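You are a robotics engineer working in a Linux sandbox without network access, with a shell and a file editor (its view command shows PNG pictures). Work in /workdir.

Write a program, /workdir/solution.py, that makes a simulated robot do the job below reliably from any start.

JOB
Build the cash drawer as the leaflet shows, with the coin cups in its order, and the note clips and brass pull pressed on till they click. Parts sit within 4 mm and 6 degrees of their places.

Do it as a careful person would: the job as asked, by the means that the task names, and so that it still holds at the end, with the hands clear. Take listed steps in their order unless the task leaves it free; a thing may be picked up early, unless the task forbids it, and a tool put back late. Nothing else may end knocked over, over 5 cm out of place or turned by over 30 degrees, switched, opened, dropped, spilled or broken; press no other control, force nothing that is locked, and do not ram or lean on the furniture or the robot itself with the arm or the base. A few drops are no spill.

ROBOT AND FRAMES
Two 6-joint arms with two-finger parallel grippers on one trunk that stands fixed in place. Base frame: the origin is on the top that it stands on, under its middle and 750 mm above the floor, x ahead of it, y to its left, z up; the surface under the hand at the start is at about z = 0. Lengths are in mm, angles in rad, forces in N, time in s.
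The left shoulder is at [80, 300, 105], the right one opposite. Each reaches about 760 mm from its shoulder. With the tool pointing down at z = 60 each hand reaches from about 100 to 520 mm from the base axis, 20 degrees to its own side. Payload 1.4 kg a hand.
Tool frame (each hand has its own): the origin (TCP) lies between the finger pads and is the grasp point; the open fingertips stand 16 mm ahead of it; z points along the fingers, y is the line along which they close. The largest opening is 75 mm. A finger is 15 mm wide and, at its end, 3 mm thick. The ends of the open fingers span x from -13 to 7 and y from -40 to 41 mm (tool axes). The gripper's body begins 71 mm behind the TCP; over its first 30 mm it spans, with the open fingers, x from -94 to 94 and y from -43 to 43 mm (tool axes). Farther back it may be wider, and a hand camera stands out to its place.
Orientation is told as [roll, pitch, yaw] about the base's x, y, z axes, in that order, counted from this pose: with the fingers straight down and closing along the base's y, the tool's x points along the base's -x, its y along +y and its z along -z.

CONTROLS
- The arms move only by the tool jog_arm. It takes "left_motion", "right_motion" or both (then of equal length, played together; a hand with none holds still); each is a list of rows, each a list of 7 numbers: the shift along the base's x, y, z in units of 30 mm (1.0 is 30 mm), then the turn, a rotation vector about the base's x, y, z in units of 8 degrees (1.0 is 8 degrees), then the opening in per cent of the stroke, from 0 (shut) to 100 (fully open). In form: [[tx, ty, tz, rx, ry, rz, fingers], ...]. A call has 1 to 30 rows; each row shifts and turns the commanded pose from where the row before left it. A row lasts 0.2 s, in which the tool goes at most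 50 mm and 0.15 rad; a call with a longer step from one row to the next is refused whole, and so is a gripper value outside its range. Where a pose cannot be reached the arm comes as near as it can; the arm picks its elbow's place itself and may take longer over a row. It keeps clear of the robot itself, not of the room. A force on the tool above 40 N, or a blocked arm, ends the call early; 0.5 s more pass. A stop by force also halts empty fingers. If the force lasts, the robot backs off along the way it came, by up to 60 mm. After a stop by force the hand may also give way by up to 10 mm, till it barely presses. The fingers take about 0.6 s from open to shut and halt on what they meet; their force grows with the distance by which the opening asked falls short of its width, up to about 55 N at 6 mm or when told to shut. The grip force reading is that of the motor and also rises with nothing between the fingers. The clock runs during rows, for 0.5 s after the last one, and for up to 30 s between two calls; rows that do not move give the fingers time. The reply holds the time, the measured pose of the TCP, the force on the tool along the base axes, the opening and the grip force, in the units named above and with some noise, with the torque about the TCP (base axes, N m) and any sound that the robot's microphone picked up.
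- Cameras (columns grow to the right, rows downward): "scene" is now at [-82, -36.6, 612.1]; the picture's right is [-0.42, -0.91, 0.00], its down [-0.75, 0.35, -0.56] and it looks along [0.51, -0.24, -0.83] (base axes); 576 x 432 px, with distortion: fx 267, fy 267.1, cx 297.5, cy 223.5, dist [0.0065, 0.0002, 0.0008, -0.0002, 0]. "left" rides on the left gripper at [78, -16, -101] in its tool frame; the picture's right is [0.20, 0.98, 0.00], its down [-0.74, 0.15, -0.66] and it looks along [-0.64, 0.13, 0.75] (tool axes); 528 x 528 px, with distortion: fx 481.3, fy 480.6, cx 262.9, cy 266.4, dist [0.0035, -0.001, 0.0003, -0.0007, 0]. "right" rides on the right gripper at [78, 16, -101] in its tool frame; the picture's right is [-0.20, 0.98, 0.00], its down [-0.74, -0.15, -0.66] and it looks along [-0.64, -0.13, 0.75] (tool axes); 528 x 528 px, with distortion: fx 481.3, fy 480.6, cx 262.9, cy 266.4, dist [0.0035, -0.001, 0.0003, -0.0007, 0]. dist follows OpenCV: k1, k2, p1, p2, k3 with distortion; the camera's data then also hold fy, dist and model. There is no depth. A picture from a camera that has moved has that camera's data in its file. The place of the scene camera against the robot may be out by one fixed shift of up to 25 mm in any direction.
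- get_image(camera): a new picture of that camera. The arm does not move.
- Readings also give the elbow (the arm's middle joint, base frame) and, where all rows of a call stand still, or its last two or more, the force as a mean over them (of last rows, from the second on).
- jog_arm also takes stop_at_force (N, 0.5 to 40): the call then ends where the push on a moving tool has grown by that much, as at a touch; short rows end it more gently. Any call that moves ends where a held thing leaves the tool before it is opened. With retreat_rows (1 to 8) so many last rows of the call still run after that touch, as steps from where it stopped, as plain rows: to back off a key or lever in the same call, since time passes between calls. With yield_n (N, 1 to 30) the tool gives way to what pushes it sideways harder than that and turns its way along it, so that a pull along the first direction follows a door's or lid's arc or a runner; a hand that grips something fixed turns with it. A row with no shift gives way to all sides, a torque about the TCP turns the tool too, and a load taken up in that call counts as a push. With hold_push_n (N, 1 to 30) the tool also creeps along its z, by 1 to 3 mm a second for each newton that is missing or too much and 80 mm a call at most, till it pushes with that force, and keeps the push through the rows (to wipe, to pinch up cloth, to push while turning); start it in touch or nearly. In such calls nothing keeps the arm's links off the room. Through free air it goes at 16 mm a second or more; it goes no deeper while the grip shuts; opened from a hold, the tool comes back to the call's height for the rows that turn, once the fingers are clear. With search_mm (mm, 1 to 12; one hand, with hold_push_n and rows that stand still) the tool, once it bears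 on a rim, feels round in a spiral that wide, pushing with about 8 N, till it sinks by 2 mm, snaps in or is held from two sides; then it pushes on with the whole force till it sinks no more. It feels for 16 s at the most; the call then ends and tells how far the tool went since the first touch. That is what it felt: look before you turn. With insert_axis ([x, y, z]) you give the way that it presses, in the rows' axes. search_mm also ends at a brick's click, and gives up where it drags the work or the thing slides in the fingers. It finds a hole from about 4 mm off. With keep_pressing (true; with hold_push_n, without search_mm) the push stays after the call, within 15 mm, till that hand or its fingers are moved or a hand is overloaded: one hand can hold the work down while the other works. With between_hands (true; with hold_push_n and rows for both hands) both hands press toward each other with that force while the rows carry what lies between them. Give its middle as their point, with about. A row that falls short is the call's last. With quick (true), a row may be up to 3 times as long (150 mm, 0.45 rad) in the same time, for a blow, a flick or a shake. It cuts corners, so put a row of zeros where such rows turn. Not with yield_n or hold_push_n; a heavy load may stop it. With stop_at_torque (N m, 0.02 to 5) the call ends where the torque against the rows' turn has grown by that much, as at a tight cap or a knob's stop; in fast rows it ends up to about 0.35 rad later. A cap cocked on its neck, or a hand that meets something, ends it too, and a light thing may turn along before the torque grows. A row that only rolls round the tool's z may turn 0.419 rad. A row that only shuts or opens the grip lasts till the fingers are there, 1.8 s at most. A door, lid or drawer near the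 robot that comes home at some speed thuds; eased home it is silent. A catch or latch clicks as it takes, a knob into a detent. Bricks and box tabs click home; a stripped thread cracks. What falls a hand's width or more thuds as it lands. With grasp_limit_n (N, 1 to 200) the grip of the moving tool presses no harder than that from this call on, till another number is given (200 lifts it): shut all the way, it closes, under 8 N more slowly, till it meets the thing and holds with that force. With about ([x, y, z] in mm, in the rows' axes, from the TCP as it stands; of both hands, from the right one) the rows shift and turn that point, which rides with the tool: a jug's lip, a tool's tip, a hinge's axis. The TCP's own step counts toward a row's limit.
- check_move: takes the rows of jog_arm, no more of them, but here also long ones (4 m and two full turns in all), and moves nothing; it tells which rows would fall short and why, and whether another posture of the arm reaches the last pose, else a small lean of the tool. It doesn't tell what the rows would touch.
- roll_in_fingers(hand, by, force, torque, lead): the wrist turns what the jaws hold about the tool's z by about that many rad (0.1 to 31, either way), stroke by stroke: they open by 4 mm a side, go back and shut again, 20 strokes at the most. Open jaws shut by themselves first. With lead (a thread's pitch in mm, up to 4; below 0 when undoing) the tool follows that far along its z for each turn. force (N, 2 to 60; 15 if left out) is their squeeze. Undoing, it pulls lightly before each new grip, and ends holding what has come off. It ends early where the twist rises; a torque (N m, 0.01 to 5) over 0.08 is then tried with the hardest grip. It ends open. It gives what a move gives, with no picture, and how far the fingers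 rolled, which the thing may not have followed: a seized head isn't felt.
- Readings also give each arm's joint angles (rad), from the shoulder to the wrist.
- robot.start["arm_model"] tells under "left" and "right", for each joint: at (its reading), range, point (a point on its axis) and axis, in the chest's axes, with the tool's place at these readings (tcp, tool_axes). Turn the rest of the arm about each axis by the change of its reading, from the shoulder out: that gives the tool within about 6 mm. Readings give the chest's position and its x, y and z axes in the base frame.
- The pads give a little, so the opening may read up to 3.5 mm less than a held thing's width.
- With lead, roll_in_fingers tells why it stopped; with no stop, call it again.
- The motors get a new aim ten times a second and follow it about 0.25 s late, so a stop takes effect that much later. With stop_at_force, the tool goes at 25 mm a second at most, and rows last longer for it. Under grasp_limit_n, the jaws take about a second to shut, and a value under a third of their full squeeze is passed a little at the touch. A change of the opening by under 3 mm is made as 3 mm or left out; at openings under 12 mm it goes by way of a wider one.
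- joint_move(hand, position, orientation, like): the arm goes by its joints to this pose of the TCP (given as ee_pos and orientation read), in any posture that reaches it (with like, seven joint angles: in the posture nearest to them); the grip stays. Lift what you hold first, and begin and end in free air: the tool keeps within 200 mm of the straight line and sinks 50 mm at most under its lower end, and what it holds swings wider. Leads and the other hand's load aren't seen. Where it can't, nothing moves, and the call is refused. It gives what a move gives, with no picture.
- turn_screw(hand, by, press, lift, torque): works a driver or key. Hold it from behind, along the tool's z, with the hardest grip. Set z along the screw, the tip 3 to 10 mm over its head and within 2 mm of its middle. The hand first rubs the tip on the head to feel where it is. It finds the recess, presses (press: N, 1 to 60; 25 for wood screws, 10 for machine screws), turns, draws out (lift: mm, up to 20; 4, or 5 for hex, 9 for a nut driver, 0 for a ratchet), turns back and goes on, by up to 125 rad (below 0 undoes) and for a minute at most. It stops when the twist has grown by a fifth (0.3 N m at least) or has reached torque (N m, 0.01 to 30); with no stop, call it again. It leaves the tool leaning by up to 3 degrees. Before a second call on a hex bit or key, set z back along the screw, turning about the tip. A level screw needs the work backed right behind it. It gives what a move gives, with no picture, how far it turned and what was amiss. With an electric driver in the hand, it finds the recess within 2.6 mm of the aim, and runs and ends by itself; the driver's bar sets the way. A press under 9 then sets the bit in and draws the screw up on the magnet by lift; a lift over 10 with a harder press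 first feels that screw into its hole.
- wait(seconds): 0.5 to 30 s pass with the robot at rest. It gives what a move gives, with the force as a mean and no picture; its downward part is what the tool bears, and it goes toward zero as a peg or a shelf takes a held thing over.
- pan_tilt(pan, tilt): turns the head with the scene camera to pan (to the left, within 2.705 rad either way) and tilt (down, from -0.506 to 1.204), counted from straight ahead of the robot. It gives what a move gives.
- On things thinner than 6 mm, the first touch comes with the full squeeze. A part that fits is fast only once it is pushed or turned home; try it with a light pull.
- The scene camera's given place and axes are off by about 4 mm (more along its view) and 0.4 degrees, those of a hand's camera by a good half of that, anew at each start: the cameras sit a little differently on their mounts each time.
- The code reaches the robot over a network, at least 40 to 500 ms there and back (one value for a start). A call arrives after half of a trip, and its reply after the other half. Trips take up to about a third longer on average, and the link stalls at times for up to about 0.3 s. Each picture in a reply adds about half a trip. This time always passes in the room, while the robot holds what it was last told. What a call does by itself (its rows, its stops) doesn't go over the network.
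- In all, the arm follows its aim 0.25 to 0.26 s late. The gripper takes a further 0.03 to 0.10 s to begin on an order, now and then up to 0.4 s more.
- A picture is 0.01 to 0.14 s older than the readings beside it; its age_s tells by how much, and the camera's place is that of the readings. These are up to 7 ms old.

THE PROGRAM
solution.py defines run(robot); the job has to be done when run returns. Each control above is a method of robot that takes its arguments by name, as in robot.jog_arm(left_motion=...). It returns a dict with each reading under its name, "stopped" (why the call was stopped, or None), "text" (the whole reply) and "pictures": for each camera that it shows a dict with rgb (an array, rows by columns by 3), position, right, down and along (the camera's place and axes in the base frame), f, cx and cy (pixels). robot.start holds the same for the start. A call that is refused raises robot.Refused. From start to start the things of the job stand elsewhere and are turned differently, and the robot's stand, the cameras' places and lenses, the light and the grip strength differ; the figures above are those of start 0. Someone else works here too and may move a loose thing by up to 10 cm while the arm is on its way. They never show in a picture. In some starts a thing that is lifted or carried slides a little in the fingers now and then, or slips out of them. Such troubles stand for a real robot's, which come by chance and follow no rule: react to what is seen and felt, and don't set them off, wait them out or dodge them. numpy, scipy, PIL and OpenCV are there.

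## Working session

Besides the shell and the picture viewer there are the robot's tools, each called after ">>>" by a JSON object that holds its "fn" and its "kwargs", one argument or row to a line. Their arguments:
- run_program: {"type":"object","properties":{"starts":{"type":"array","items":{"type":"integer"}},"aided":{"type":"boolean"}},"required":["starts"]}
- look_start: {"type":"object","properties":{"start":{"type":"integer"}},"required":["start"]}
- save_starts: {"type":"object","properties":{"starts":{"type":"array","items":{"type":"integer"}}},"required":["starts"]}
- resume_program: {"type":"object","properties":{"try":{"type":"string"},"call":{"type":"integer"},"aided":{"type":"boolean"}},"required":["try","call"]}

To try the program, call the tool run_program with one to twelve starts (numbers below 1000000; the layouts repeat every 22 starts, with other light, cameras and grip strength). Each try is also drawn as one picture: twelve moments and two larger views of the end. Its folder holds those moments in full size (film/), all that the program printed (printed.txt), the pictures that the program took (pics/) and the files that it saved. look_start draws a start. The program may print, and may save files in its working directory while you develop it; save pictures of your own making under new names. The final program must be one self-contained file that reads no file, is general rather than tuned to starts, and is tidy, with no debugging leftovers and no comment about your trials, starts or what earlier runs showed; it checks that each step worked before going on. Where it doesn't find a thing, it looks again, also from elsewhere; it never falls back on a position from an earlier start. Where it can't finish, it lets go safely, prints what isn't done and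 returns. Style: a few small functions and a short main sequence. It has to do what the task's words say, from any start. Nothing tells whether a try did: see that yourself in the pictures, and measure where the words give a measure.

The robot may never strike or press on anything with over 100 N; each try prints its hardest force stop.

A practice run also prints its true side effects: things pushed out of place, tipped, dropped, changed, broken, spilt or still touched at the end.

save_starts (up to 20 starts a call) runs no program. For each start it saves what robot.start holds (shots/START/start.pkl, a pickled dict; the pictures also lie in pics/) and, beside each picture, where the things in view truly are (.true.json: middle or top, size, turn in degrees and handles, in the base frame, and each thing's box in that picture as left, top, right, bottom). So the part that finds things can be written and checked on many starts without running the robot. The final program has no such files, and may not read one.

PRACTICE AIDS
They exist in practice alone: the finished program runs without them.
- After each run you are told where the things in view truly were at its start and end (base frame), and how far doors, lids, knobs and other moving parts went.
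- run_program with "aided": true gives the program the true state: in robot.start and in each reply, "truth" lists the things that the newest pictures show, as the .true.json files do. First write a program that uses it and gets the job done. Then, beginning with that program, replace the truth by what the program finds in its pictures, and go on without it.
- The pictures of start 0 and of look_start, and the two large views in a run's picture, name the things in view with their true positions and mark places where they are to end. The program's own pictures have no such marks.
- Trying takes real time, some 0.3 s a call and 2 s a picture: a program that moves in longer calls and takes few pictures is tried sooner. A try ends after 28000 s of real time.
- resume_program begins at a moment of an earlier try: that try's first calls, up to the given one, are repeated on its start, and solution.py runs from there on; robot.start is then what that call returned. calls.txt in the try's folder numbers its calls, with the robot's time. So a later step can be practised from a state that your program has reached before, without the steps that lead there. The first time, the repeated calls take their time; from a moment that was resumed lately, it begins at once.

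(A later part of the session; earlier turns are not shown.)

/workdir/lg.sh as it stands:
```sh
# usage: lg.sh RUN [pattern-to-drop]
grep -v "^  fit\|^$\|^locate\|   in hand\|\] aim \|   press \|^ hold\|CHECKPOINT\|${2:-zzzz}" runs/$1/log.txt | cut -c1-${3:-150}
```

>>> {"fn": "run_program", "kwargs": {
  "starts": [220,2,24,46,68,90,112,134,156,178]
}}

```text
start 220: the program ran to its end; ended at 887 s after 423 calls; force stops 0; side effects: none; picture: runs/054_start220/film.png
truly, at the start (base frame, mm): notched cross rail middle [346.0, -560.0, 23.0], turned -90.0 degrees; drawer divider middle [270.0, -560.0, 29.0], turned -90.0 degrees; drawer divider middle [308.0, -560.0, 29.0], turned -90.0 degrees; grooved back board middle [388.0, -560.0, 32.0], turned -90.0 degrees; oak drawer front middle [440.0, -560.0, 41.0], turned -90.0 degrees; coin cup middle [95.0, 53.0, 27.0], turned -154.0 degrees; coin cup middle [310.0, 141.0, 27.0], turned -92.0 degrees; coin cup middle [320.0, 43.0, 27.0], turned 139.0 degrees; coin cup middle [194.0, -11.0, 27.0], turned -81.0 degrees; coin cup middle [121.0, -109.0, 27.0], turned -78.0 degrees; coin cup middle [190.0, 93.0, 27.0], turned 108.0 degrees; note clip middle [426.0, 150.0, 34.0], turned -90.0 degrees; note clip middle [426.0, 100.0, 34.0], turned -90.0 degrees; note clip middle [426.0, 50.0, 34.0], turned -90.0 degrees; brass edge pull middle [455.0, -21.0, 9.0], turned 37.0 degrees; yellow plug middle [331.0, 280.0, 7.0], turned -90.0 degrees
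truly, at the end (base frame, mm): notched cross rail middle [296.0, -215.0, 25.0], turned -90.0 degrees; drawer divider middle [332.0, -261.0, 31.0], turned 0.0 degrees; drawer divider middle [332.0, -169.0, 31.0], turned 0.0 degrees; grooved back board middle [431.0, -215.0, 34.0], turned -90.0 degrees; oak drawer front middle [225.0, -214.0, 42.0], turned -90.0 degrees; coin cup middle [95.0, 53.0, 27.0], turned -154.0 degrees; coin cup middle [310.0, 141.0, 27.0], turned -92.0 degrees; coin cup middle [320.0, 43.0, 27.0], turned 139.0 degrees; coin cup middle [194.0, -11.0, 27.0], turned -81.0 degrees; coin cup middle [121.0, -109.0, 27.0], turned -78.0 degrees; coin cup middle [190.0, 93.0, 27.0], turned 108.0 degrees; note clip middle [426.0, 150.0, 34.0], turned -90.0 degrees; note clip middle [426.0, 100.0, 34.0], turned -90.0 degrees; note clip middle [426.0, 50.0, 34.0], turned -90.0 degrees; brass edge pull middle [455.0, -21.0, 9.0], turned 37.0 degrees; cash drawer case middle [338.0, -214.0, 30.0], turned -90.0 degrees
TIME UP
END t=887 calls=423 real=1369 cpu=224 mem=259

start 2: the program ran to its end; ended at 238 s after 88 calls; force stops 1, the hardest at 40 N; side effects: none; picture: runs/054_start2/film.png
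truly, at the start (base frame, mm): notched cross rail middle [296.0, -510.0, 23.0], turned -90.0 degrees; drawer divider middle [220.0, -510.0, 29.0], turned -90.0 degrees; drawer divider middle [258.0, -510.0, 29.0], turned -90.0 degrees; grooved back board middle [338.0, -510.0, 32.0], turned -90.0 degrees; oak drawer front middle [390.0, -510.0, 41.0], turned -90.0 degrees; coin cup middle [114.0, 41.0, 27.0], turned 51.0 degrees; coin cup middle [181.0, 185.0, 27.0], turned 17.0 degrees; coin cup middle [-13.0, 106.0, 27.0], turned -19.0 degrees; coin cup middle [69.0, -122.0, 27.0], turned -69.0 degrees; coin cup middle [282.0, 151.0, 27.0], turned -31.0 degrees; coin cup middle [240.0, 68.0, 27.0], turned -87.0 degrees; note clip middle [376.0, 200.0, 34.0], turned -90.0 degrees; note clip middle [376.0, 150.0, 34.0], turned -90.0 degrees; note clip middle [349.0, 34.0, 13.0], turned 72.0 degrees; brass edge pull middle [287.0, 258.0, 9.0], turned 177.0 degrees; yellow plug middle [290.0, 330.0, 7.0], turned -93.0 degrees
truly, at the end (base frame, mm): notched cross rail middle [296.0, -510.0, 23.0], turned -90.0 degrees; drawer divider middle [220.0, -510.0, 29.0], turned -90.0 degrees; drawer divider middle [258.0, -510.0, 29.0], turned -90.0 degrees; grooved back board middle [338.0, -510.0, 32.0], turned -90.0 degrees; oak drawer front middle [390.0, -510.0, 41.0], turned -90.0 degrees; coin cup middle [114.0, 41.0, 27.0], turned 51.0 degrees; coin cup middle [181.0, 185.0, 27.0], turned 17.0 degrees; coin cup middle [-13.0, 106.0, 27.0], turned -19.0 degrees; coin cup middle [69.0, -122.0, 27.0], turned -69.0 degrees; coin cup middle [282.0, 151.0, 27.0], turned -31.0 degrees; coin cup middle [240.0, 68.0, 27.0], turned -87.0 degrees; note clip middle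 [376.0, 200.0, 34.0], turned -90.0 degrees; note clip middle [376.0, 150.0, 34.0], turned -90.0 degrees; note clip middle [403.0, 39.0, 8.0], turned 90.0 degrees; brass edge pull middle [287.0, 258.0, 9.0], turned 177.0 degrees; cash drawer case middle [289.0, -165.0, 30.0], turned -90.0 degrees
TIME UP
END t=237 calls=88 real=391 cpu=66 mem=243

start 24: the program ran to its end; ended at 222 s after 75 calls; force stops 1, the hardest at 66 N; side effects: none; picture: runs/054_start24/film.png
truly, at the start (base frame, mm): notched cross rail middle [296.0, -510.0, 23.0], turned -90.0 degrees; drawer divider middle [220.0, -510.0, 29.0], turned -90.0 degrees; drawer divider middle [258.0, -510.0, 29.0], turned -90.0 degrees; grooved back board middle [338.0, -510.0, 32.0], turned -90.0 degrees; oak drawer front middle [390.0, -510.0, 41.0], turned -90.0 degrees; coin cup middle [114.0, 41.0, 27.0], turned 51.0 degrees; coin cup middle [181.0, 185.0, 27.0], turned 17.0 degrees; coin cup middle [-13.0, 106.0, 27.0], turned -19.0 degrees; coin cup middle [69.0, -122.0, 27.0], turned -69.0 degrees; coin cup middle [282.0, 151.0, 27.0], turned -31.0 degrees; coin cup middle [240.0, 68.0, 27.0], turned -87.0 degrees; note clip middle [376.0, 200.0, 34.0], turned -90.0 degrees; note clip middle [376.0, 150.0, 34.0], turned -90.0 degrees; note clip middle [349.0, 34.0, 13.0], turned 72.0 degrees; brass edge pull middle [287.0, 258.0, 9.0], turned 177.0 degrees; yellow plug middle [290.0, 330.0, 7.0], turned -93.0 degrees
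truly, at the end (base frame, mm): notched cross rail middle [296.0, -510.0, 23.0], turned -90.0 degrees; drawer divider middle [220.0, -510.0, 29.0], turned -90.0 degrees; drawer divider middle [258.0, -510.0, 29.0], turned -90.0 degrees; grooved back board middle [338.0, -510.0, 32.0], turned -90.0 degrees; oak drawer front middle [390.0, -510.0, 41.0], turned -90.0 degrees; coin cup middle [114.0, 41.0, 27.0], turned 51.0 degrees; coin cup middle [181.0, 185.0, 27.0], turned 17.0 degrees; coin cup middle [-13.0, 106.0, 27.0], turned -19.0 degrees; coin cup middle [69.0, -122.0, 27.0], turned -69.0 degrees; coin cup middle [282.0, 151.0, 27.0], turned -31.0 degrees; coin cup middle [240.0, 68.0, 27.0], turned -87.0 degrees; note clip middle [376.0, 200.0, 34.0], turned -90.0 degrees; note clip middle [376.0, 150.0, 34.0], turned -90.0 degrees; note clip middle [340.0, 37.0, 33.0], turned 90.0 degrees; brass edge pull middle [287.0, 258.0, 9.0], turned 177.0 degrees; cash drawer case middle [289.0, -165.0, 30.0], turned -90.0 degrees
TIME UP
END t=220 calls=75 real=391 cpu=69 mem=244

start 46: the program ran to its end; ended at 191 s after 74 calls; force stops 0; side effects: none; picture: runs/054_start46/film.png
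truly, at the start (base frame, mm): notched cross rail middle [296.0, -510.0, 23.0], turned -90.0 degrees; drawer divider middle [220.0, -510.0, 29.0], turned -90.0 degrees; drawer divider middle [258.0, -510.0, 29.0], turned -90.0 degrees; grooved back board middle [338.0, -510.0, 32.0], turned -90.0 degrees; oak drawer front middle [390.0, -510.0, 41.0], turned -90.0 degrees; coin cup middle [114.0, 41.0, 27.0], turned 51.0 degrees; coin cup middle [181.0, 185.0, 27.0], turned 17.0 degrees; coin cup middle [-13.0, 106.0, 27.0], turned -19.0 degrees; coin cup middle [69.0, -122.0, 27.0], turned -69.0 degrees; coin cup middle [282.0, 151.0, 27.0], turned -31.0 degrees; coin cup middle [240.0, 68.0, 27.0], turned -87.0 degrees; note clip middle [376.0, 200.0, 34.0], turned -90.0 degrees; note clip middle [376.0, 150.0, 34.0], turned -90.0 degrees; note clip middle [349.0, 34.0, 13.0], turned 72.0 degrees; brass edge pull middle [287.0, 258.0, 9.0], turned 177.0 degrees; yellow plug middle [290.0, 330.0, 7.0], turned -93.0 degrees
truly, at the end (base frame, mm): notched cross rail middle [296.0, -510.0, 23.0], turned -90.0 degrees; drawer divider middle [220.0, -510.0, 29.0], turned -90.0 degrees; drawer divider middle [258.0, -510.0, 29.0], turned -90.0 degrees; grooved back board middle [338.0, -510.0, 32.0], turned -90.0 degrees; oak drawer front middle [390.0, -510.0, 41.0], turned -90.0 degrees; coin cup middle [114.0, 41.0, 27.0], turned 51.0 degrees; coin cup middle [181.0, 185.0, 27.0], turned 17.0 degrees; coin cup middle [-13.0, 106.0, 27.0], turned -19.0 degrees; coin cup middle [69.0, -122.0, 27.0], turned -69.0 degrees; coin cup middle [282.0, 151.0, 27.0], turned -31.0 degrees; coin cup middle [240.0, 68.0, 27.0], turned -87.0 degrees; note clip middle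 [376.0, 200.0, 34.0], turned -90.0 degrees; note clip middle [376.0, 150.0, 34.0], turned -90.0 degrees; note clip middle [337.0, 11.0, 14.0], turned -102.0 degrees; brass edge pull middle [287.0, 258.0, 9.0], turned 177.0 degrees; cash drawer case middle [289.0, -165.0, 30.0], turned -90.0 degrees
TIME UP
END t=190 calls=74 real=357 cpu=68 mem=243

start 68: the program ran to its end; ended at 250 s after 113 calls; force stops 1, the hardest at 40 N; side effects: till clip2 is still touched; picture: runs/054_start68/film.png
truly, at the start (base frame, mm): notched cross rail middle [296.0, -510.0, 23.0], turned -90.0 degrees; drawer divider middle [220.0, -510.0, 29.0], turned -90.0 degrees; drawer divider middle [258.0, -510.0, 29.0], turned -90.0 degrees; grooved back board middle [338.0, -510.0, 32.0], turned -90.0 degrees; oak drawer front middle [390.0, -510.0, 41.0], turned -90.0 degrees; coin cup middle [114.0, 41.0, 27.0], turned 51.0 degrees; coin cup middle [181.0, 185.0, 27.0], turned 17.0 degrees; coin cup middle [-13.0, 106.0, 27.0], turned -19.0 degrees; coin cup middle [69.0, -122.0, 27.0], turned -69.0 degrees; coin cup middle [282.0, 151.0, 27.0], turned -31.0 degrees; coin cup middle [240.0, 68.0, 27.0], turned -87.0 degrees; note clip middle [376.0, 200.0, 34.0], turned -90.0 degrees; note clip middle [376.0, 150.0, 34.0], turned -90.0 degrees; note clip middle [349.0, 34.0, 13.0], turned 72.0 degrees; brass edge pull middle [287.0, 258.0, 9.0], turned 177.0 degrees; yellow plug middle [290.0, 330.0, 7.0], turned -93.0 degrees
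truly, at the end (base frame, mm): notched cross rail middle [296.0, -510.0, 23.0], turned -90.0 degrees; drawer divider middle [220.0, -510.0, 29.0], turned -90.0 degrees; drawer divider middle [258.0, -510.0, 29.0], turned -90.0 degrees; grooved back board middle [338.0, -510.0, 32.0], turned -90.0 degrees; oak drawer front middle [390.0, -510.0, 41.0], turned -90.0 degrees; coin cup middle [114.0, 41.0, 27.0], turned 51.0 degrees; coin cup middle [181.0, 185.0, 27.0], turned 17.0 degrees; coin cup middle [-13.0, 106.0, 27.0], turned -19.0 degrees; coin cup middle [69.0, -122.0, 27.0], turned -69.0 degrees; coin cup middle [282.0, 151.0, 27.0], turned -31.0 degrees; coin cup middle [240.0, 68.0, 27.0], turned -87.0 degrees; note clip middle [376.0, 200.0, 34.0], turned -90.0 degrees; note clip middle [376.0, 150.0, 34.0], turned -90.0 degrees; note clip middle [387.0, 36.0, 42.0], turned -176.0 degrees; brass edge pull middle [287.0, 258.0, 9.0], turned 177.0 degrees; cash drawer case middle [289.0, -165.0, 30.0], turned -90.0 degrees
TIME UP
END t=249 calls=113 real=437 cpu=61 mem=248

start 90: the program ran to its end; ended at 216 s after 70 calls; force stops 0; side effects: till clip2 is still touched; picture: runs/054_start90/film.png
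truly, at the start (base frame, mm): notched cross rail middle [296.0, -510.0, 23.0], turned -90.0 degrees; drawer divider middle [220.0, -510.0, 29.0], turned -90.0 degrees; drawer divider middle [258.0, -510.0, 29.0], turned -90.0 degrees; grooved back board middle [338.0, -510.0, 32.0], turned -90.0 degrees; oak drawer front middle [390.0, -510.0, 41.0], turned -90.0 degrees; coin cup middle [114.0, 41.0, 27.0], turned 51.0 degrees; coin cup middle [181.0, 185.0, 27.0], turned 17.0 degrees; coin cup middle [-13.0, 106.0, 27.0], turned -19.0 degrees; coin cup middle [69.0, -122.0, 27.0], turned -69.0 degrees; coin cup middle [282.0, 151.0, 27.0], turned -31.0 degrees; coin cup middle [240.0, 68.0, 27.0], turned -87.0 degrees; note clip middle [376.0, 200.0, 34.0], turned -90.0 degrees; note clip middle [376.0, 150.0, 34.0], turned -90.0 degrees; note clip middle [349.0, 34.0, 13.0], turned 72.0 degrees; brass edge pull middle [287.0, 258.0, 9.0], turned 177.0 degrees; yellow plug middle [290.0, 330.0, 7.0], turned -93.0 degrees
truly, at the end (base frame, mm): notched cross rail middle [296.0, -510.0, 23.0], turned -90.0 degrees; drawer divider middle [220.0, -510.0, 29.0], turned -90.0 degrees; drawer divider middle [258.0, -510.0, 29.0], turned -90.0 degrees; grooved back board middle [338.0, -510.0, 32.0], turned -90.0 degrees; oak drawer front middle [390.0, -510.0, 41.0], turned -90.0 degrees; coin cup middle [114.0, 41.0, 27.0], turned 51.0 degrees; coin cup middle [181.0, 185.0, 27.0], turned 17.0 degrees; coin cup middle [-13.0, 106.0, 27.0], turned -19.0 degrees; coin cup middle [69.0, -122.0, 27.0], turned -69.0 degrees; coin cup middle [282.0, 151.0, 27.0], turned -31.0 degrees; coin cup middle [240.0, 68.0, 27.0], turned -87.0 degrees; note clip middle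 [376.0, 200.0, 34.0], turned -90.0 degrees; note clip middle [376.0, 150.0, 34.0], turned -90.0 degrees; note clip middle [350.0, 34.0, 91.0], turned -178.0 degrees; brass edge pull middle [287.0, 258.0, 9.0], turned 177.0 degrees; cash drawer case middle [289.0, -165.0, 30.0], turned -90.0 degrees
TIME UP
END t=216 calls=70 real=382 cpu=67 mem=245

start 112: the program ran to its end; ended at 198 s after 77 calls; force stops 1, the hardest at 300 N; side effects: none; picture: runs/054_start112/film.png
truly, at the start (base frame, mm): notched cross rail middle [296.0, -510.0, 23.0], turned -90.0 degrees; drawer divider middle [220.0, -510.0, 29.0], turned -90.0 degrees; drawer divider middle [258.0, -510.0, 29.0], turned -90.0 degrees; grooved back board middle [338.0, -510.0, 32.0], turned -90.0 degrees; oak drawer front middle [390.0, -510.0, 41.0], turned -90.0 degrees; coin cup middle [114.0, 41.0, 27.0], turned 51.0 degrees; coin cup middle [181.0, 185.0, 27.0], turned 17.0 degrees; coin cup middle [-13.0, 106.0, 27.0], turned -19.0 degrees; coin cup middle [69.0, -122.0, 27.0], turned -69.0 degrees; coin cup middle [282.0, 151.0, 27.0], turned -31.0 degrees; coin cup middle [240.0, 68.0, 27.0], turned -87.0 degrees; note clip middle [376.0, 200.0, 34.0], turned -90.0 degrees; note clip middle [376.0, 150.0, 34.0], turned -90.0 degrees; note clip middle [349.0, 34.0, 13.0], turned 72.0 degrees; brass edge pull middle [287.0, 258.0, 9.0], turned 177.0 degrees; yellow plug middle [290.0, 330.0, 7.0], turned -93.0 degrees
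truly, at the end (base frame, mm): notched cross rail middle [296.0, -510.0, 23.0], turned -90.0 degrees; drawer divider middle [220.0, -510.0, 29.0], turned -90.0 degrees; drawer divider middle [258.0, -510.0, 29.0], turned -90.0 degrees; grooved back board middle [338.0, -510.0, 32.0], turned -90.0 degrees; oak drawer front middle [390.0, -510.0, 41.0], turned -90.0 degrees; coin cup middle [114.0, 41.0, 27.0], turned 51.0 degrees; coin cup middle [181.0, 185.0, 27.0], turned 17.0 degrees; coin cup middle [-13.0, 106.0, 27.0], turned -19.0 degrees; coin cup middle [69.0, -122.0, 27.0], turned -69.0 degrees; coin cup middle [282.0, 151.0, 27.0], turned -31.0 degrees; coin cup middle [240.0, 68.0, 27.0], turned -87.0 degrees; note clip middle [376.0, 200.0, 34.0], turned -90.0 degrees; note clip middle [376.0, 150.0, 34.0], turned -90.0 degrees; note clip middle [350.0, 53.0, 13.0], turned 50.0 degrees; brass edge pull middle [287.0, 258.0, 9.0], turned 177.0 degrees; wire brush middle [560.0, 60.0, 120.0], turned -90.0 degrees
TIME UP
END t=196 calls=77 real=375 cpu=68 mem=243

start 134: the program ran to its end; ended at 239 s after 103 calls; force stops 2, the hardest at 40 N; side effects: till clip2 is still touched; picture: runs/054_start134/film.png
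truly, at the start (base frame, mm): notched cross rail middle [296.0, -510.0, 23.0], turned -90.0 degrees; drawer divider middle [220.0, -510.0, 29.0], turned -90.0 degrees; drawer divider middle [258.0, -510.0, 29.0], turned -90.0 degrees; grooved back board middle [338.0, -510.0, 32.0], turned -90.0 degrees; oak drawer front middle [390.0, -510.0, 41.0], turned -90.0 degrees; coin cup middle [114.0, 41.0, 27.0], turned 51.0 degrees; coin cup middle [181.0, 185.0, 27.0], turned 17.0 degrees; coin cup middle [-13.0, 106.0, 27.0], turned -19.0 degrees; coin cup middle [69.0, -122.0, 27.0], turned -69.0 degrees; coin cup middle [282.0, 151.0, 27.0], turned -31.0 degrees; coin cup middle [240.0, 68.0, 27.0], turned -87.0 degrees; note clip middle [376.0, 200.0, 34.0], turned -90.0 degrees; note clip middle [376.0, 150.0, 34.0], turned -90.0 degrees; note clip middle [349.0, 34.0, 13.0], turned 72.0 degrees; brass edge pull middle [287.0, 258.0, 9.0], turned 177.0 degrees; yellow plug middle [290.0, 330.0, 7.0], turned -93.0 degrees
truly, at the end (base frame, mm): notched cross rail middle [296.0, -510.0, 23.0], turned -90.0 degrees; drawer divider middle [220.0, -510.0, 29.0], turned -90.0 degrees; drawer divider middle [258.0, -510.0, 29.0], turned -90.0 degrees; grooved back board middle [338.0, -510.0, 32.0], turned -90.0 degrees; oak drawer front middle [390.0, -510.0, 41.0], turned -90.0 degrees; coin cup middle [114.0, 41.0, 27.0], turned 51.0 degrees; coin cup middle [181.0, 185.0, 27.0], turned 17.0 degrees; coin cup middle [-13.0, 106.0, 27.0], turned -19.0 degrees; coin cup middle [69.0, -122.0, 27.0], turned -69.0 degrees; coin cup middle [282.0, 151.0, 27.0], turned -31.0 degrees; coin cup middle [240.0, 68.0, 27.0], turned -87.0 degrees; note clip middle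 [376.0, 200.0, 34.0], turned -90.0 degrees; note clip middle [376.0, 150.0, 34.0], turned -90.0 degrees; note clip middle [368.0, 33.0, 79.0], turned -176.0 degrees; brass edge pull middle [287.0, 258.0, 9.0], turned 177.0 degrees; cash drawer case middle [289.0, -165.0, 30.0], turned -90.0 degrees
TIME UP
END t=238 calls=103 real=426 cpu=67 mem=243

start 156: the program ran to its end; ended at 201 s after 77 calls; force stops 0; side effects: till clip2 is still touched; picture: runs/054_start156/film.png
truly, at the start (base frame, mm): notched cross rail middle [296.0, -510.0, 23.0], turned -90.0 degrees; drawer divider middle [220.0, -510.0, 29.0], turned -90.0 degrees; drawer divider middle [258.0, -510.0, 29.0], turned -90.0 degrees; grooved back board middle [338.0, -510.0, 32.0], turned -90.0 degrees; oak drawer front middle [390.0, -510.0, 41.0], turned -90.0 degrees; coin cup middle [114.0, 41.0, 27.0], turned 51.0 degrees; coin cup middle [181.0, 185.0, 27.0], turned 17.0 degrees; coin cup middle [-13.0, 106.0, 27.0], turned -19.0 degrees; coin cup middle [69.0, -122.0, 27.0], turned -69.0 degrees; coin cup middle [282.0, 151.0, 27.0], turned -31.0 degrees; coin cup middle [240.0, 68.0, 27.0], turned -87.0 degrees; note clip middle [376.0, 200.0, 34.0], turned -90.0 degrees; note clip middle [376.0, 150.0, 34.0], turned -90.0 degrees; note clip middle [349.0, 34.0, 13.0], turned 72.0 degrees; brass edge pull middle [287.0, 258.0, 9.0], turned 177.0 degrees; yellow plug middle [290.0, 330.0, 7.0], turned -93.0 degrees
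truly, at the end (base frame, mm): notched cross rail middle [296.0, -510.0, 23.0], turned -90.0 degrees; drawer divider middle [220.0, -510.0, 29.0], turned -90.0 degrees; drawer divider middle [258.0, -510.0, 29.0], turned -90.0 degrees; grooved back board middle [338.0, -510.0, 32.0], turned -90.0 degrees; oak drawer front middle [390.0, -510.0, 41.0], turned -90.0 degrees; coin cup middle [114.0, 41.0, 27.0], turned 51.0 degrees; coin cup middle [181.0, 185.0, 27.0], turned 17.0 degrees; coin cup middle [-13.0, 106.0, 27.0], turned -19.0 degrees; coin cup middle [69.0, -122.0, 27.0], turned -69.0 degrees; coin cup middle [282.0, 151.0, 27.0], turned -31.0 degrees; coin cup middle [240.0, 68.0, 27.0], turned -87.0 degrees; note clip middle [376.0, 200.0, 34.0], turned -90.0 degrees; note clip middle [376.0, 150.0, 34.0], turned -90.0 degrees; note clip middle [381.0, 34.0, 38.0], turned 178.0 degrees; brass edge pull middle [287.0, 258.0, 9.0], turned 177.0 degrees; cash drawer case middle [289.0, -165.0, 30.0], turned -90.0 degrees
TIME UP
END t=200 calls=77 real=382 cpu=69 mem=244

start 178: the program ran to its end; ended at 221 s after 76 calls; force stops 1, the hardest at 40 N; side effects: none; picture: runs/054_start178/film.png
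truly, at the start (base frame, mm): notched cross rail middle [296.0, -510.0, 23.0], turned -90.0 degrees; drawer divider middle [220.0, -510.0, 29.0], turned -90.0 degrees; drawer divider middle [258.0, -510.0, 29.0], turned -90.0 degrees; grooved back board middle [338.0, -510.0, 32.0], turned -90.0 degrees; oak drawer front middle [390.0, -510.0, 41.0], turned -90.0 degrees; coin cup middle [114.0, 41.0, 27.0], turned 51.0 degrees; coin cup middle [181.0, 185.0, 27.0], turned 17.0 degrees; coin cup middle [-13.0, 106.0, 27.0], turned -19.0 degrees; coin cup middle [69.0, -122.0, 27.0], turned -69.0 degrees; coin cup middle [282.0, 151.0, 27.0], turned -31.0 degrees; coin cup middle [240.0, 68.0, 27.0], turned -87.0 degrees; note clip middle [376.0, 200.0, 34.0], turned -90.0 degrees; note clip middle [376.0, 150.0, 34.0], turned -90.0 degrees; note clip middle [349.0, 34.0, 13.0], turned 72.0 degrees; brass edge pull middle [287.0, 258.0, 9.0], turned 177.0 degrees; yellow plug middle [290.0, 330.0, 7.0], turned -93.0 degrees
truly, at the end (base frame, mm): notched cross rail middle [296.0, -510.0, 23.0], turned -90.0 degrees; drawer divider middle [220.0, -510.0, 29.0], turned -90.0 degrees; drawer divider middle [258.0, -510.0, 29.0], turned -90.0 degrees; grooved back board middle [338.0, -510.0, 32.0], turned -90.0 degrees; oak drawer front middle [390.0, -510.0, 41.0], turned -90.0 degrees; coin cup middle [114.0, 41.0, 27.0], turned 51.0 degrees; coin cup middle [181.0, 185.0, 27.0], turned 17.0 degrees; coin cup middle [-13.0, 106.0, 27.0], turned -19.0 degrees; coin cup middle [69.0, -122.0, 27.0], turned -69.0 degrees; coin cup middle [282.0, 151.0, 27.0], turned -31.0 degrees; coin cup middle [240.0, 68.0, 27.0], turned -87.0 degrees; note clip middle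 [376.0, 200.0, 34.0], turned -90.0 degrees; note clip middle [376.0, 150.0, 34.0], turned -90.0 degrees; note clip middle [360.0, 46.0, 22.0], turned -112.0 degrees; brass edge pull middle [287.0, 258.0, 9.0], turned 177.0 degrees; cash drawer case middle [289.0, -165.0, 30.0], turned -90.0 degrees
TIME UP
END t=220 calls=76 real=404 cpu=74 mem=249
```

```bash
cd /workdir; for s in 2 24 46 68 90 112 134 156 178; do echo == $s; grep -h "^CLIP\|^GRASP\|^F0\|  AT\|^RESULT\|stopped in" runs/054_start$s/log.txt | cut -c1-210 | head -24; done
```

```text
== 2
CLIP (-25.6 -129.8 12.7 | -90.07 -0.04 -40.39) [[ -36.97 -110.54   12.7 ]
GRASP 40 34 5.343087908096411 29.983619199600934 (-74.3 -111.2 18.4 | -179.90 29.98 -179.34)
F0 [-2.  -0.5  3.3] (341.3 37.4 19.6 | -179.68 29.70 -179.19) width 3.0
  AT [66] want 4 rel [ 0.41 -0.56  3.37] F [-1.   0.  -3.8] 3.0
  AT [67] want 8 rel [ 0.11 -0.63  5.84] F [ 0.1  0.4 -4.1] 3.0
   [68] heard: thud / stops so far: 1, the hardest at 40 N / stopped in row 3 (left hand): the force on the tool passed its limit at 40 N (the readings are from after the stop); the commanded pose is now the me
  AT [68] want 12 rel [ 1.86  4.68 21.42] F [-1.7  2.6  8.3] 0.0
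RESULT 0 failed the left arm was stopped: stopped in row 3 (left hand): the force on the tool passed its limit at 40 N (the readings are from after the stop); the commanded pos
  AT [70] want 4 rel [ 1.9   5.66 20.34] F [-3.7  4.7 19.9] 0.0
  AT [71] want 8 rel [ 2.17  6.25 20.63] F [-5.7  4.9 16.8] 0.0
  AT [72] want 12 rel [ 2.46  6.55 20.93] F [-5.2  4.6 14.5] 0.0
  AT [73] want 16 rel [ 3.03  6.52 21.33] F [-6.1  7.5 10. ] 0.0
  AT [74] want 20 rel [ 2.64  6.01 21.58] F [-6.7  7.8  6.6] 0.0
  AT [75] want 24 rel [ 2.62  6.   22.6 ] F [-2.   2.9  3. ] 0.0
  AT [76] want 28 rel [-4.19 -1.36 21.  ] F [-1.7  3.4 -1.1] 0.0
  AT [77] want 32 rel [-3.98 -2.86 23.64] F [-0.9  3.1 -2.8] 0.0
  AT [78] want 36 rel [-4.09 -2.76 25.38] F [-1.5  2.7 -2.9] 0.0
  AT [79] want 40 rel [-4.31 -3.17 28.66] F [-1.6  1.1 -2.5] 0.0
  AT [80] want 44 rel [-4.62 -3.18 31.95] F [-1.2  1.3 -2.2] 0.0
  AT [81] want 48 rel [-4.45 -2.39 33.45] F [ 0.9 -1.1 -2.2] 0.0
  AT [82] want 52 rel [-5.06 -2.59 35.92] F [ 0.4  0.4 -3.9] 0.0
  AT [83] want 56 rel [-4.59 -2.5  40.29] F [ 0.8  0.5 -3.5] 0.0
  AT [84] want 60 rel [-5.1  -2.51 44.17] F [ 0.6  0.4 -3.3] 0.0
  AT [85] want 64 rel [-3.37 -1.82 49.33] F [-0.1 -0.7 -3.8] 0.0
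== 24
CLIP (-25.9 -129.6 12.8 | -90.02 -0.02 -40.48) [[ -37.2  -110.34   12.76]
GRASP 40 34 5.211534906225688 29.996771007211887 (-74.5 -110.9 18.5 | -179.97 30.00 -179.46)
F0 [-2.1  0.6  4.4] (338.9 37.3 19.0 | -179.77 29.59 -179.62) width 3.1
   [68] heard: thud / stops so far: 1, the hardest at 66 N / stopped in row 4 (left hand): the force on the tool passed its limit at 66 N (the readings are from after the stop); the commanded pose is now the me
  AT [68] want 70 rel [ 7.89  4.79 25.29] F [ 1.4 -1.2  9.1] 0.0
RESULT 1 failed the left arm was stopped: stopped in row 4 (left hand): the force on the tool passed its limit at 66 N (the readings are from after the stop); the commanded pos
  AT [70] want 70 rel [-5.18 -3.78 52.79] F [ 0.8  0.8 -3.2] 0.0
RESULT 1 failed it does not show in the hand
  AT [73] want 70 rel [-4.37 -2.93 52.19] F [ 0.4 -0.1 -3.3] 0.0
RESULT 1 failed it does not show in the hand
== 46
CLIP (-25.9 -129.6 12.8 | -89.99 -0.02 -40.50) [[ -37.22 -110.33   12.77]
GRASP 40 34 5.218802963319079 30.02221033180406 (-74.5 -110.9 18.5 | -180.00 30.02 -179.50)
F0 [-2.7  1.8  5.6] (343.0 34.6 19.4 | -179.84 29.72 -179.36) width 3.2
   [67] stopped in row 4 (left hand): the held thing left the tool; the commanded pose is now the measured one
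  AT [67] want 70 rel [-2.73 -3.98 62.96] F [-1.5  1.4 -2.2] 0.0
RESULT 2 failed the left arm was stopped: stopped in row 4 (left hand): the held thing left the tool; the commanded pose is now the measured one
  AT [69] want 70 rel [-0.81 -2.28 69.42] F [-4.5  5.1 -2.5] 0.0
RESULT 2 failed it does not show in the hand
  AT [72] want 70 rel [-2.29 -0.5  69.67] F [ 0.3 -0.9 -1.5] 0.0
RESULT 2 failed it does not show in the hand
== 68
CLIP (-25.6 -129.9 12.6 | -90.12 0.12 -40.52) [[ -36.92 -110.67   12.6 ]
GRASP 40 34 5.391635961436811 29.830894520982604 (-74.2 -111.2 18.4 | -179.98 29.83 -179.51)
F0 [-3.4 -0.9  9.3] (342.4 36.3 19.1 | 179.74 29.57 -179.71) width 3.0
  AT [68] want 4 rel [ 0.04 -1.07  4.26] F [-0.1  0.7 -3.5] 3.0
  AT [69] want 8 rel [-0.63 -1.05  6.35] F [-0.3  0.1 -3. ] 3.0
  AT [70] want 12 rel [ 0.51 -2.54 13.32] F [ 1.   0.8 -3.5] 3.0
  AT [71] want 16 rel [ 0.32 -1.13 15.32] F [ 0.3  0.6 -4.1] 3.0
   [72] stops so far: 1, the hardest at 40 N / stopped in row 3 (left hand): the force on the tool passed its limit at 40 N (the readings are from after the stop); the commanded pose is now the measured one
  AT [72] want 20 rel [ 2.13 -0.54 18.25] F [ 2.1 -0.6 -0.1] 3.2
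RESULT 0 failed the left arm was stopped: stopped in row 3 (left hand): the force on the tool passed its limit at 40 N (the readings are from after the stop); the commanded pos
  AT [74] want 4 rel [ 2.37  0.54 15.86] F [ 0.6 -0.2 12.1] 3.0
  AT [75] want 8 rel [ 3.34  1.32 15.75] F [-0.7 -1.   8.4] 3.0
  AT [76] want 12 rel [ 2.76  0.93 16.06] F [-0.7  2.1  4.4] 3.0
  AT [77] want 16 rel [ 2.96  0.73 16.87] F [-0.4  3.3 -2.6] 3.0
  AT [78] want 20 rel [ 2.94  0.61 17.62] F [ 0.9  1.7 -7.4] 3.0
  AT [79] want 24 rel [ 2.74  0.31 17.85] F [  2.2   3.8 -10.5] 3.0
  AT [80] want 28 rel [ 2.84  0.4  18.18] F [  4.    2.2 -12.7] 3.0
  AT [81] want 32 rel [ 3.12  0.38 18.79] F [  4.1   5.1 -14.3] 3.0
  AT [82] want 36 rel [ 3.21  0.58 18.95] F [  5.3   5.5 -15.7] 3.0
  AT [83] want 40 rel [ 3.1   0.77 19.13] F [  4.    6.7 -19.5] 3.0
  AT [84] want 44 rel [ 2.8   0.97 19.28] F [  3.4   8.1 -21.5] 3.2
  AT [85] want 48 rel [ 2.69  1.06 19.53] F [  3.6   6.  -23.7] 3.2
  AT [86] want 52 rel [ 2.59  1.16 19.82] F [  4.    7.3 -25.9] 3.2
  AT [87] want 56 rel [ 2.87  1.34 20.12] F [  4.5   7.1 -27.8] 3.2
== 90
CLIP (-25.7 -129.8 12.7 | -90.06 -0.03 -40.50) [[ -37.03 -110.57   12.7 ]
GRASP 40 34 5.283057761848045 29.98379505583776 (-74.3 -111.1 18.4 | -179.92 29.98 -179.46)
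F0 [ 0.3 -3.6  6.4] (340.1 36.3 18.6 | -179.92 29.84 -179.25) width 2.9
  AT [69] want 70 rel [ 1.89  1.08 68.23] F [-0.7 -0.2 -3.3] 2.9
RESULT 1 held (-1.4 0.1 0.8 | 0.11 -2.86 0.07)
== 112
CLIP (-25.5 -129.7 12.6 | -90.13 0.13 -40.34) [[ -36.83 -110.52   12.63]
GRASP 40 34 5.4903993433225695 29.81479621048081 (-74.1 -111.2 18.5 | -179.99 29.81 -179.33)
F0 [-6.6  5.3  4.4] (341.7 38.0 19.9 | 179.66 29.72 -179.38) width 3.1
   [70] stops so far: 1, the hardest at 300 N / stopped in row 4 (left hand): the force on the tool passed its limit at 300 N (the readings are from after the stop); the commanded pose is now the measured one
  AT [70] want 70 rel [-20.97  -2.79 147.38] F [ 0.3 -1.8 -9.3] 0.0
RESULT 2 failed the left arm was stopped: stopped in row 4 (left hand): the force on the tool passed its limit at 300 N (the readings are from after the stop); the commanded po
  AT [72] want 70 rel [ -6.34   6.62 118.4 ] F [-0.1 -1.4  1.7] 0.0
RESULT 2 failed it does not show in the hand
  AT [75] want 70 rel [ -5.21   5.77 118.17] F [-2.7  4.3 -2.7] 0.0
RESULT 2 failed it does not show in the hand
== 134
CLIP (-25.6 -129.7 12.7 | -90.08 -0.06 -40.39) [[ -36.94 -110.5    12.66]
GRASP 40 34 5.361149638880784 29.996910092041002 (-74.2 -111.1 18.4 | -179.89 30.00 -179.33)
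F0 [-1.3 -2.   5. ] (339.1 37.2 18.1 | 179.98 29.54 -179.84) width 3.0
  AT [70] want 4 rel [ 0.71 -0.86  3.44] F [-0.9  0.7 -3.9] 3.0
  AT [71] want 8 rel [-0.2  -0.82  5.03] F [ 0.2 -0.6 -4.6] 3.0
   [72] heard: thud / stops so far: 1, the hardest at 40 N / stopped in row 3 (left hand): the force on the tool passed its limit at 40 N (the readings are from after the stop); the commanded pose is now the me
  AT [72] want 12 rel [ -3.59 -16.27  35.87] F [-0.2  0.9  1.4] 2.5
RESULT 0 failed the left arm was stopped: stopped in row 3 (left hand): the force on the tool passed its limit at 40 N (the readings are from after the stop); the commanded pos
  AT [74] want 4 rel [ -4.65 -14.45  25.51] F [-5.4  0.8 17.1] 2.6
  AT [75] want 8 rel [ -4.64 -14.34  25.73] F [-4.4  0.9 15.1] 2.5
  AT [76] want 12 rel [ -4.84 -14.23  25.74] F [-6.2  2.5 11.9] 2.5
  AT [77] want 16 rel [ -4.55 -14.49  26.4 ] F [-5.2  2.3  8.1] 2.5
  AT [78] want 20 rel [ -4.65 -14.09  26.31] F [-4.1 -0.6  7.2] 2.6
  AT [79] want 24 rel [ -4.26 -14.26  27.53] F [-4.3  1.8  3.2] 2.6
  AT [80] want 28 rel [ -3.98 -12.96  28.55] F [ 0.9 -5.5  1.2] 2.6
  AT [81] want 32 rel [-7.76 -2.65 28.16] F [-0.9 -0.7 -2.5] 2.6
  AT [82] want 36 rel [-9.98  1.35 28.24] F [-1.3  0.5 -2.3] 2.6
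   [83] heard: thud / stops so far: 2, the hardest at 40 N / stopped in row 3 (left hand): the force on the tool passed its limit at 40 N (the readings are from after the stop); the commanded pose is now the me
  AT [83] want 40 rel [-13.41   1.82  33.23] F [-0.5 -0.1  1.2] 3.0
RESULT 0 failed the left arm was stopped: stopped in row 3 (left hand): the force on the tool passed its limit at 40 N (the readings are from after the stop); the commanded pos
  AT [85] want 4 rel [-6.64 -0.7  23.97] F [-8.1  0.6 19.8] 3.0
  AT [86] want 8 rel [-6.73 -0.89 24.14] F [-8.2  1.7 16.6] 3.0
  AT [87] want 12 rel [-6.63 -0.89 24.25] F [-9.2  3.2 13.7] 3.0
  AT [88] want 16 rel [-6.24 -0.99 25.06] F [-10.1   7.5   6.9] 3.0
== 156
CLIP (-25.8 -129.8 12.8 | -90.07 -0.03 -40.57) [[ -37.07 -110.55   12.75]
GRASP 40 34 5.244765018877531 29.975660901958893 (-74.4 -111.1 18.5 | -179.91 29.98 -179.52)
F0 [-2.6  1.1  8.6] (340.9 37.8 19.9 | 179.76 29.66 -179.82) width 3.0
  AT [70] want 70 rel [ 2.18 -1.24 21.74] F [  4.6   2.5 -32.7] 3.0
RESULT 1 failed it does not show in the hand
  AT [73] want 70 rel [ 1.93 -1.38 18.89] F [  4.5   4.8 -34.2] 3.0
RESULT 1 failed it does not show in the hand
  AT [76] want 70 rel [ 1.96 -1.29 18.76] F [  6.7   2.5 -33.1] 3.0
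RESULT 1 held (-6.5 -0.2 12.9 | -0.99 0.88 -0.66)
== 178
CLIP (-25.4 -129.4 12.7 | -90.01 -0.01 -40.45) [[ -36.7  -110.14   12.7 ]
GRASP 40 34 5.544768514761507 29.997917440826836 (-74.0 -110.7 18.4 | -179.99 30.00 -179.44)
F0 [-3.3  1.7  6.7] (339.9 36.2 19.4 | -179.81 29.65 -179.16) width 3.0
   [73] heard: thud / stops so far: 1, the hardest at 40 N / stopped in row 4 (left hand): the force on the tool passed its limit at 40 N (the readings are from after the stop); the commanded pose is now the me
  AT [73] want 70 rel [ 1.71 -3.23 29.66] F [ 0.3 -0.4  3.5] 0.0
RESULT 2 failed the left arm was stopped: stopped in row 4 (left hand): the force on the tool passed its limit at 40 N (the readings are from after the stop); the commanded pos
  AT [75] want 70 rel [-5.09  1.47 53.53] F [-0.4  0.1 -3.7] 0.0
RESULT 2 held (-7.3 -0.3 16.4 | -6.11 6.62 3.93)
```

```bash
cd /workdir && grep -n "leaflet\|LEAFLET" runs/054_start220/log.txt | cut -c1-200; grep -n "leaflet" runs/054_start220/log.txt | wc -l; tail -12 runs/054_start220/log.txt | cut -c1-200; sh lg.sh 054_start220 "step \|peck\|WORKED\|  over" 160 | grep -v "weigh\|examine\|^find\|^FOUND" | head -40
```

```text
3:  fit 10 cam 3.3mm 0.17deg 0.1s leaflet 0.80/82 d7.8/0.1
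545:  fit 423 cam 0.2mm 0.02deg 0.1s leaflet 0.81/213 d3.8/2.8
546:LEAFLET ['white', 'yellow', 'red', 'green', 'blue', 'black'] [423]
2
   in hand [416] (-0.2 0.1 0.6 | -0.24 -0.89 -0.01) off (-0.6 0.5 1.0 | 0.34 0.05 0.19) 
   step [416] [-0.56  0.42] top 1.9 (-0.6 0.5 1.0 | 0.34 0.05 0.19) F 1 1 11 
   WORKED to 1.9 [416] (-0.6 0.5 1.0 | 0.34 0.05 0.19)
  fit 421 cam 0.4mm 0.19deg 0.7s case 0.78/44 d0.6/0.1, cross r 0.80/76, divider 0.78/53, divider 0.85/27, red cup 0.71/22, green c 0.69/44, blue cu 0.68/9, black c 0.69/9
  fit 421 cam 0.0mm 0.00deg 0.2s oak fro 0.84/152 d0.9/0.2
 PLACED [421] True False (-0.1 0.8 0.3 | 0.12 0.16 0.01) 1.1 
CHECKPOINT FITTED oak front 421 t=881
  fit 423 cam 0.4mm 0.28deg 0.3s case 0.73/19, rack 0.80/121, back bo 0.76/8
  fit 423 cam 0.2mm 0.02deg 0.1s leaflet 0.81/213 d3.8/2.8
LEAFLET ['white', 'yellow', 'red', 'green', 'blue', 'black'] [423]
TIME UP
END t=887 calls=423 real=1369 cpu=224 mem=259
  right b [20.8  -2.83 -7.7 ] d [-0.44 -0.39 -0.4   4.98 -2.11  1.75] k [-0.09  0.63 -0.32 -0.64 -0.2  -0.06] mount [-0.17 -0.31 -1.03 -0.09 -0.12 -0.07]
  left b [-3.29 -0.2  -2.48] d [ 0.37 -0.42  0.2  -1.4   1.11  0.4 ] k [-0.02  0.33  0.   -0.42  0.04  0.18] mount [-1.02 -0.92 -2.1  -0.24  0.13  0.2 ]
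 NOT CONFIRMED brass pull [48]
LEG back board  right grasp 21 w12 c0.0 tilt 0 skew 0 -> home tilt 0 6s
 PLACED [144] True False (1.0 0.9 0.4 | -0.10 0.20 -0.28) 2.0 
LEG cross rail  right grasp 21 w6 c0.0 tilt 0 skew 0 -> home tilt 0 5s
 PLACED [181] True False (-0.1 -0.1 -0.6 | -0.10 -0.22 0.07) 0.9 
LEG divider  right grasp 12 w6 c0.0 tilt 0 skew 0 -> home tilt 0 5s
 PLACED [222] True False (3.1 -0.6 -0.2 | -0.06 0.06 0.19) 3.2 
LEG divider  right grasp 12 w6 c0.0 tilt 0 skew 0 -> home tilt 0 0s
 PLACED [263] True False (0.7 -0.3 -0.3 | -0.06 0.10 0.00) 0.9 
LEG oak front  right grasp 27 w18 c0.0 tilt 8 skew 0 -> home tilt 8 4s
oak front: it does not go in
RECOVER [361] [('left', 75.0, False), ('right', 17.8, True)]
LOCATED oak front [379] (254.0 -207.6 95.1 | -0.09 0.07 6.51)
LEG oak front  right grasp 20 w18 c0.0 tilt 0 skew 0 -> home tilt 0 1s
 PLACED [421] True False (-0.1 0.8 0.3 | 0.12 0.16 0.01) 1.1 
LEAFLET ['white', 'yellow', 'red', 'green', 'blue', 'black'] [423]
TIME UP
END t=887 calls=423 real=1369 cpu=224 mem=259
```

```bash
cd /workdir; ls; ls runs | tail -30; wc -l src/*.py; cat hook.py | head -50
```

```text
__pycache__
ba.py
bfit.py
build.py
data.py
dev.py
ex.py
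fake.py
geo.py
hook.py
kin.py
lag.py
lg.sh
mfit.py
mont.py
old
ortho.py
ov.py
pics
runs
rv.py
shots
sol.py
solution.py
src
start0
sub.py
t1.py
t10.py
t2.py
t3.py
t4.py
t5.py
t6.py
t7.py
t8.py
t9.py
tmp
vis.py
why.py
wire_hook.py
x1.py
x2.py
x3.py
x4.py
x5.py
x6.py
x7.py
x8.py
x9.py
052_start134
052_start2
052_start23
052_start24
052_start46
052_start67
052_start68
052_start89
052_start90
053_start220
053_start223
053_start224
053_start225
053_start227
053_start230
053_start232
053_start233
053_start236
053_start237
053_start238
054_start112
054_start134
054_start156
054_start178
054_start2
054_start220
054_start24
054_start46
054_start68
054_start90
   145 src/a_geometry.py
   189 src/b_parts.py
   308 src/c_arm.py
   254 src/d_vision.py
   205 src/e_world.py
   426 src/f_finding.py
   247 src/g_planning.py
   280 src/h_handling.py
   114 src/i_main.py
  2168 total
START=int(os.getcwd().split('start')[1].split('_')[0]); V=START//22
def ready(world):
    for arm in world.arms: arm.line(pose(-60,0,110)@arm.pose,30,free=True)
    find_station(world)
    for arm in world.arms[::-1]: calibrate(world,arm)
    world.pull.known=False
    clip=world.clips[2]; clip.known=False
    for c in world.clips[:2]: c.sure=True
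    for c in world.cups[4],world.cups[2],world.cups[5]: find(world,c)
    assert examine(world,clip,apply(world.holder.pose,[[-70,-118,15]])[0],[]); clip.sure=True
    H=inv(world.holder.pose); print('CLIP',show(H@clip.pose),apply(H@clip.pose,[[-21.1,0,7.3],[-81.7,0,-46.1]]))
    opts=[]
    for s in 28,31,34,38,44:
        gs=side_grasps(both_sides(pose(-21.1-.75*s,0,7.3-.661*s,pitch=-41)),1.6,10.5,cost=(s-28)*.5)
        for g in gs: g.s=s; g.number=0
        opts+=gs
    costs=tool_costs(world,clip,clip.pose,opts); k=costs[0].argmin(); g=opts[k]; arm=world.arms[0]
    print('GRASP',k,g.s,costs[0,k],tilt(clip.pose@g.pose),show(H@clip.pose@g.pose)); assert costs[0,k]<19
    Arm.grips=lambda s:True
    grab(world,arm,clip,g); print('F0',arm.force,show(arm.pose),'width',arm.width)
    T=arm.pose
    def go(z,v):
        try: arm.line(pose(z=z)@T,v)
        finally: print('  AT',at(world),'want',z,'rel',arm.pose[:3,3]-T[:3,3],'F',arm.force,arm.width)
    for attempt in range(3):
        try:
            if V%3==0:
                for z in range(4,73,4): go(z,10)
            else: go(70,(10,40)[V%3-1])
            look_at_load(world,arm); print('RESULT',V%3,'held',show(clip.local@g.pose)); break
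        except Trouble as e:
            print('RESULT',V%3,'failed',str(e)[:160]); world.orient(world.snap(arm))
    raise TimeUp()
if START%22==2: sol.get_ready=ready
else:
    _rl=sol.read_leaflet
    def rl(w):
        _rl(w); raise TimeUp()
    sol.read_leaflet=rl
```

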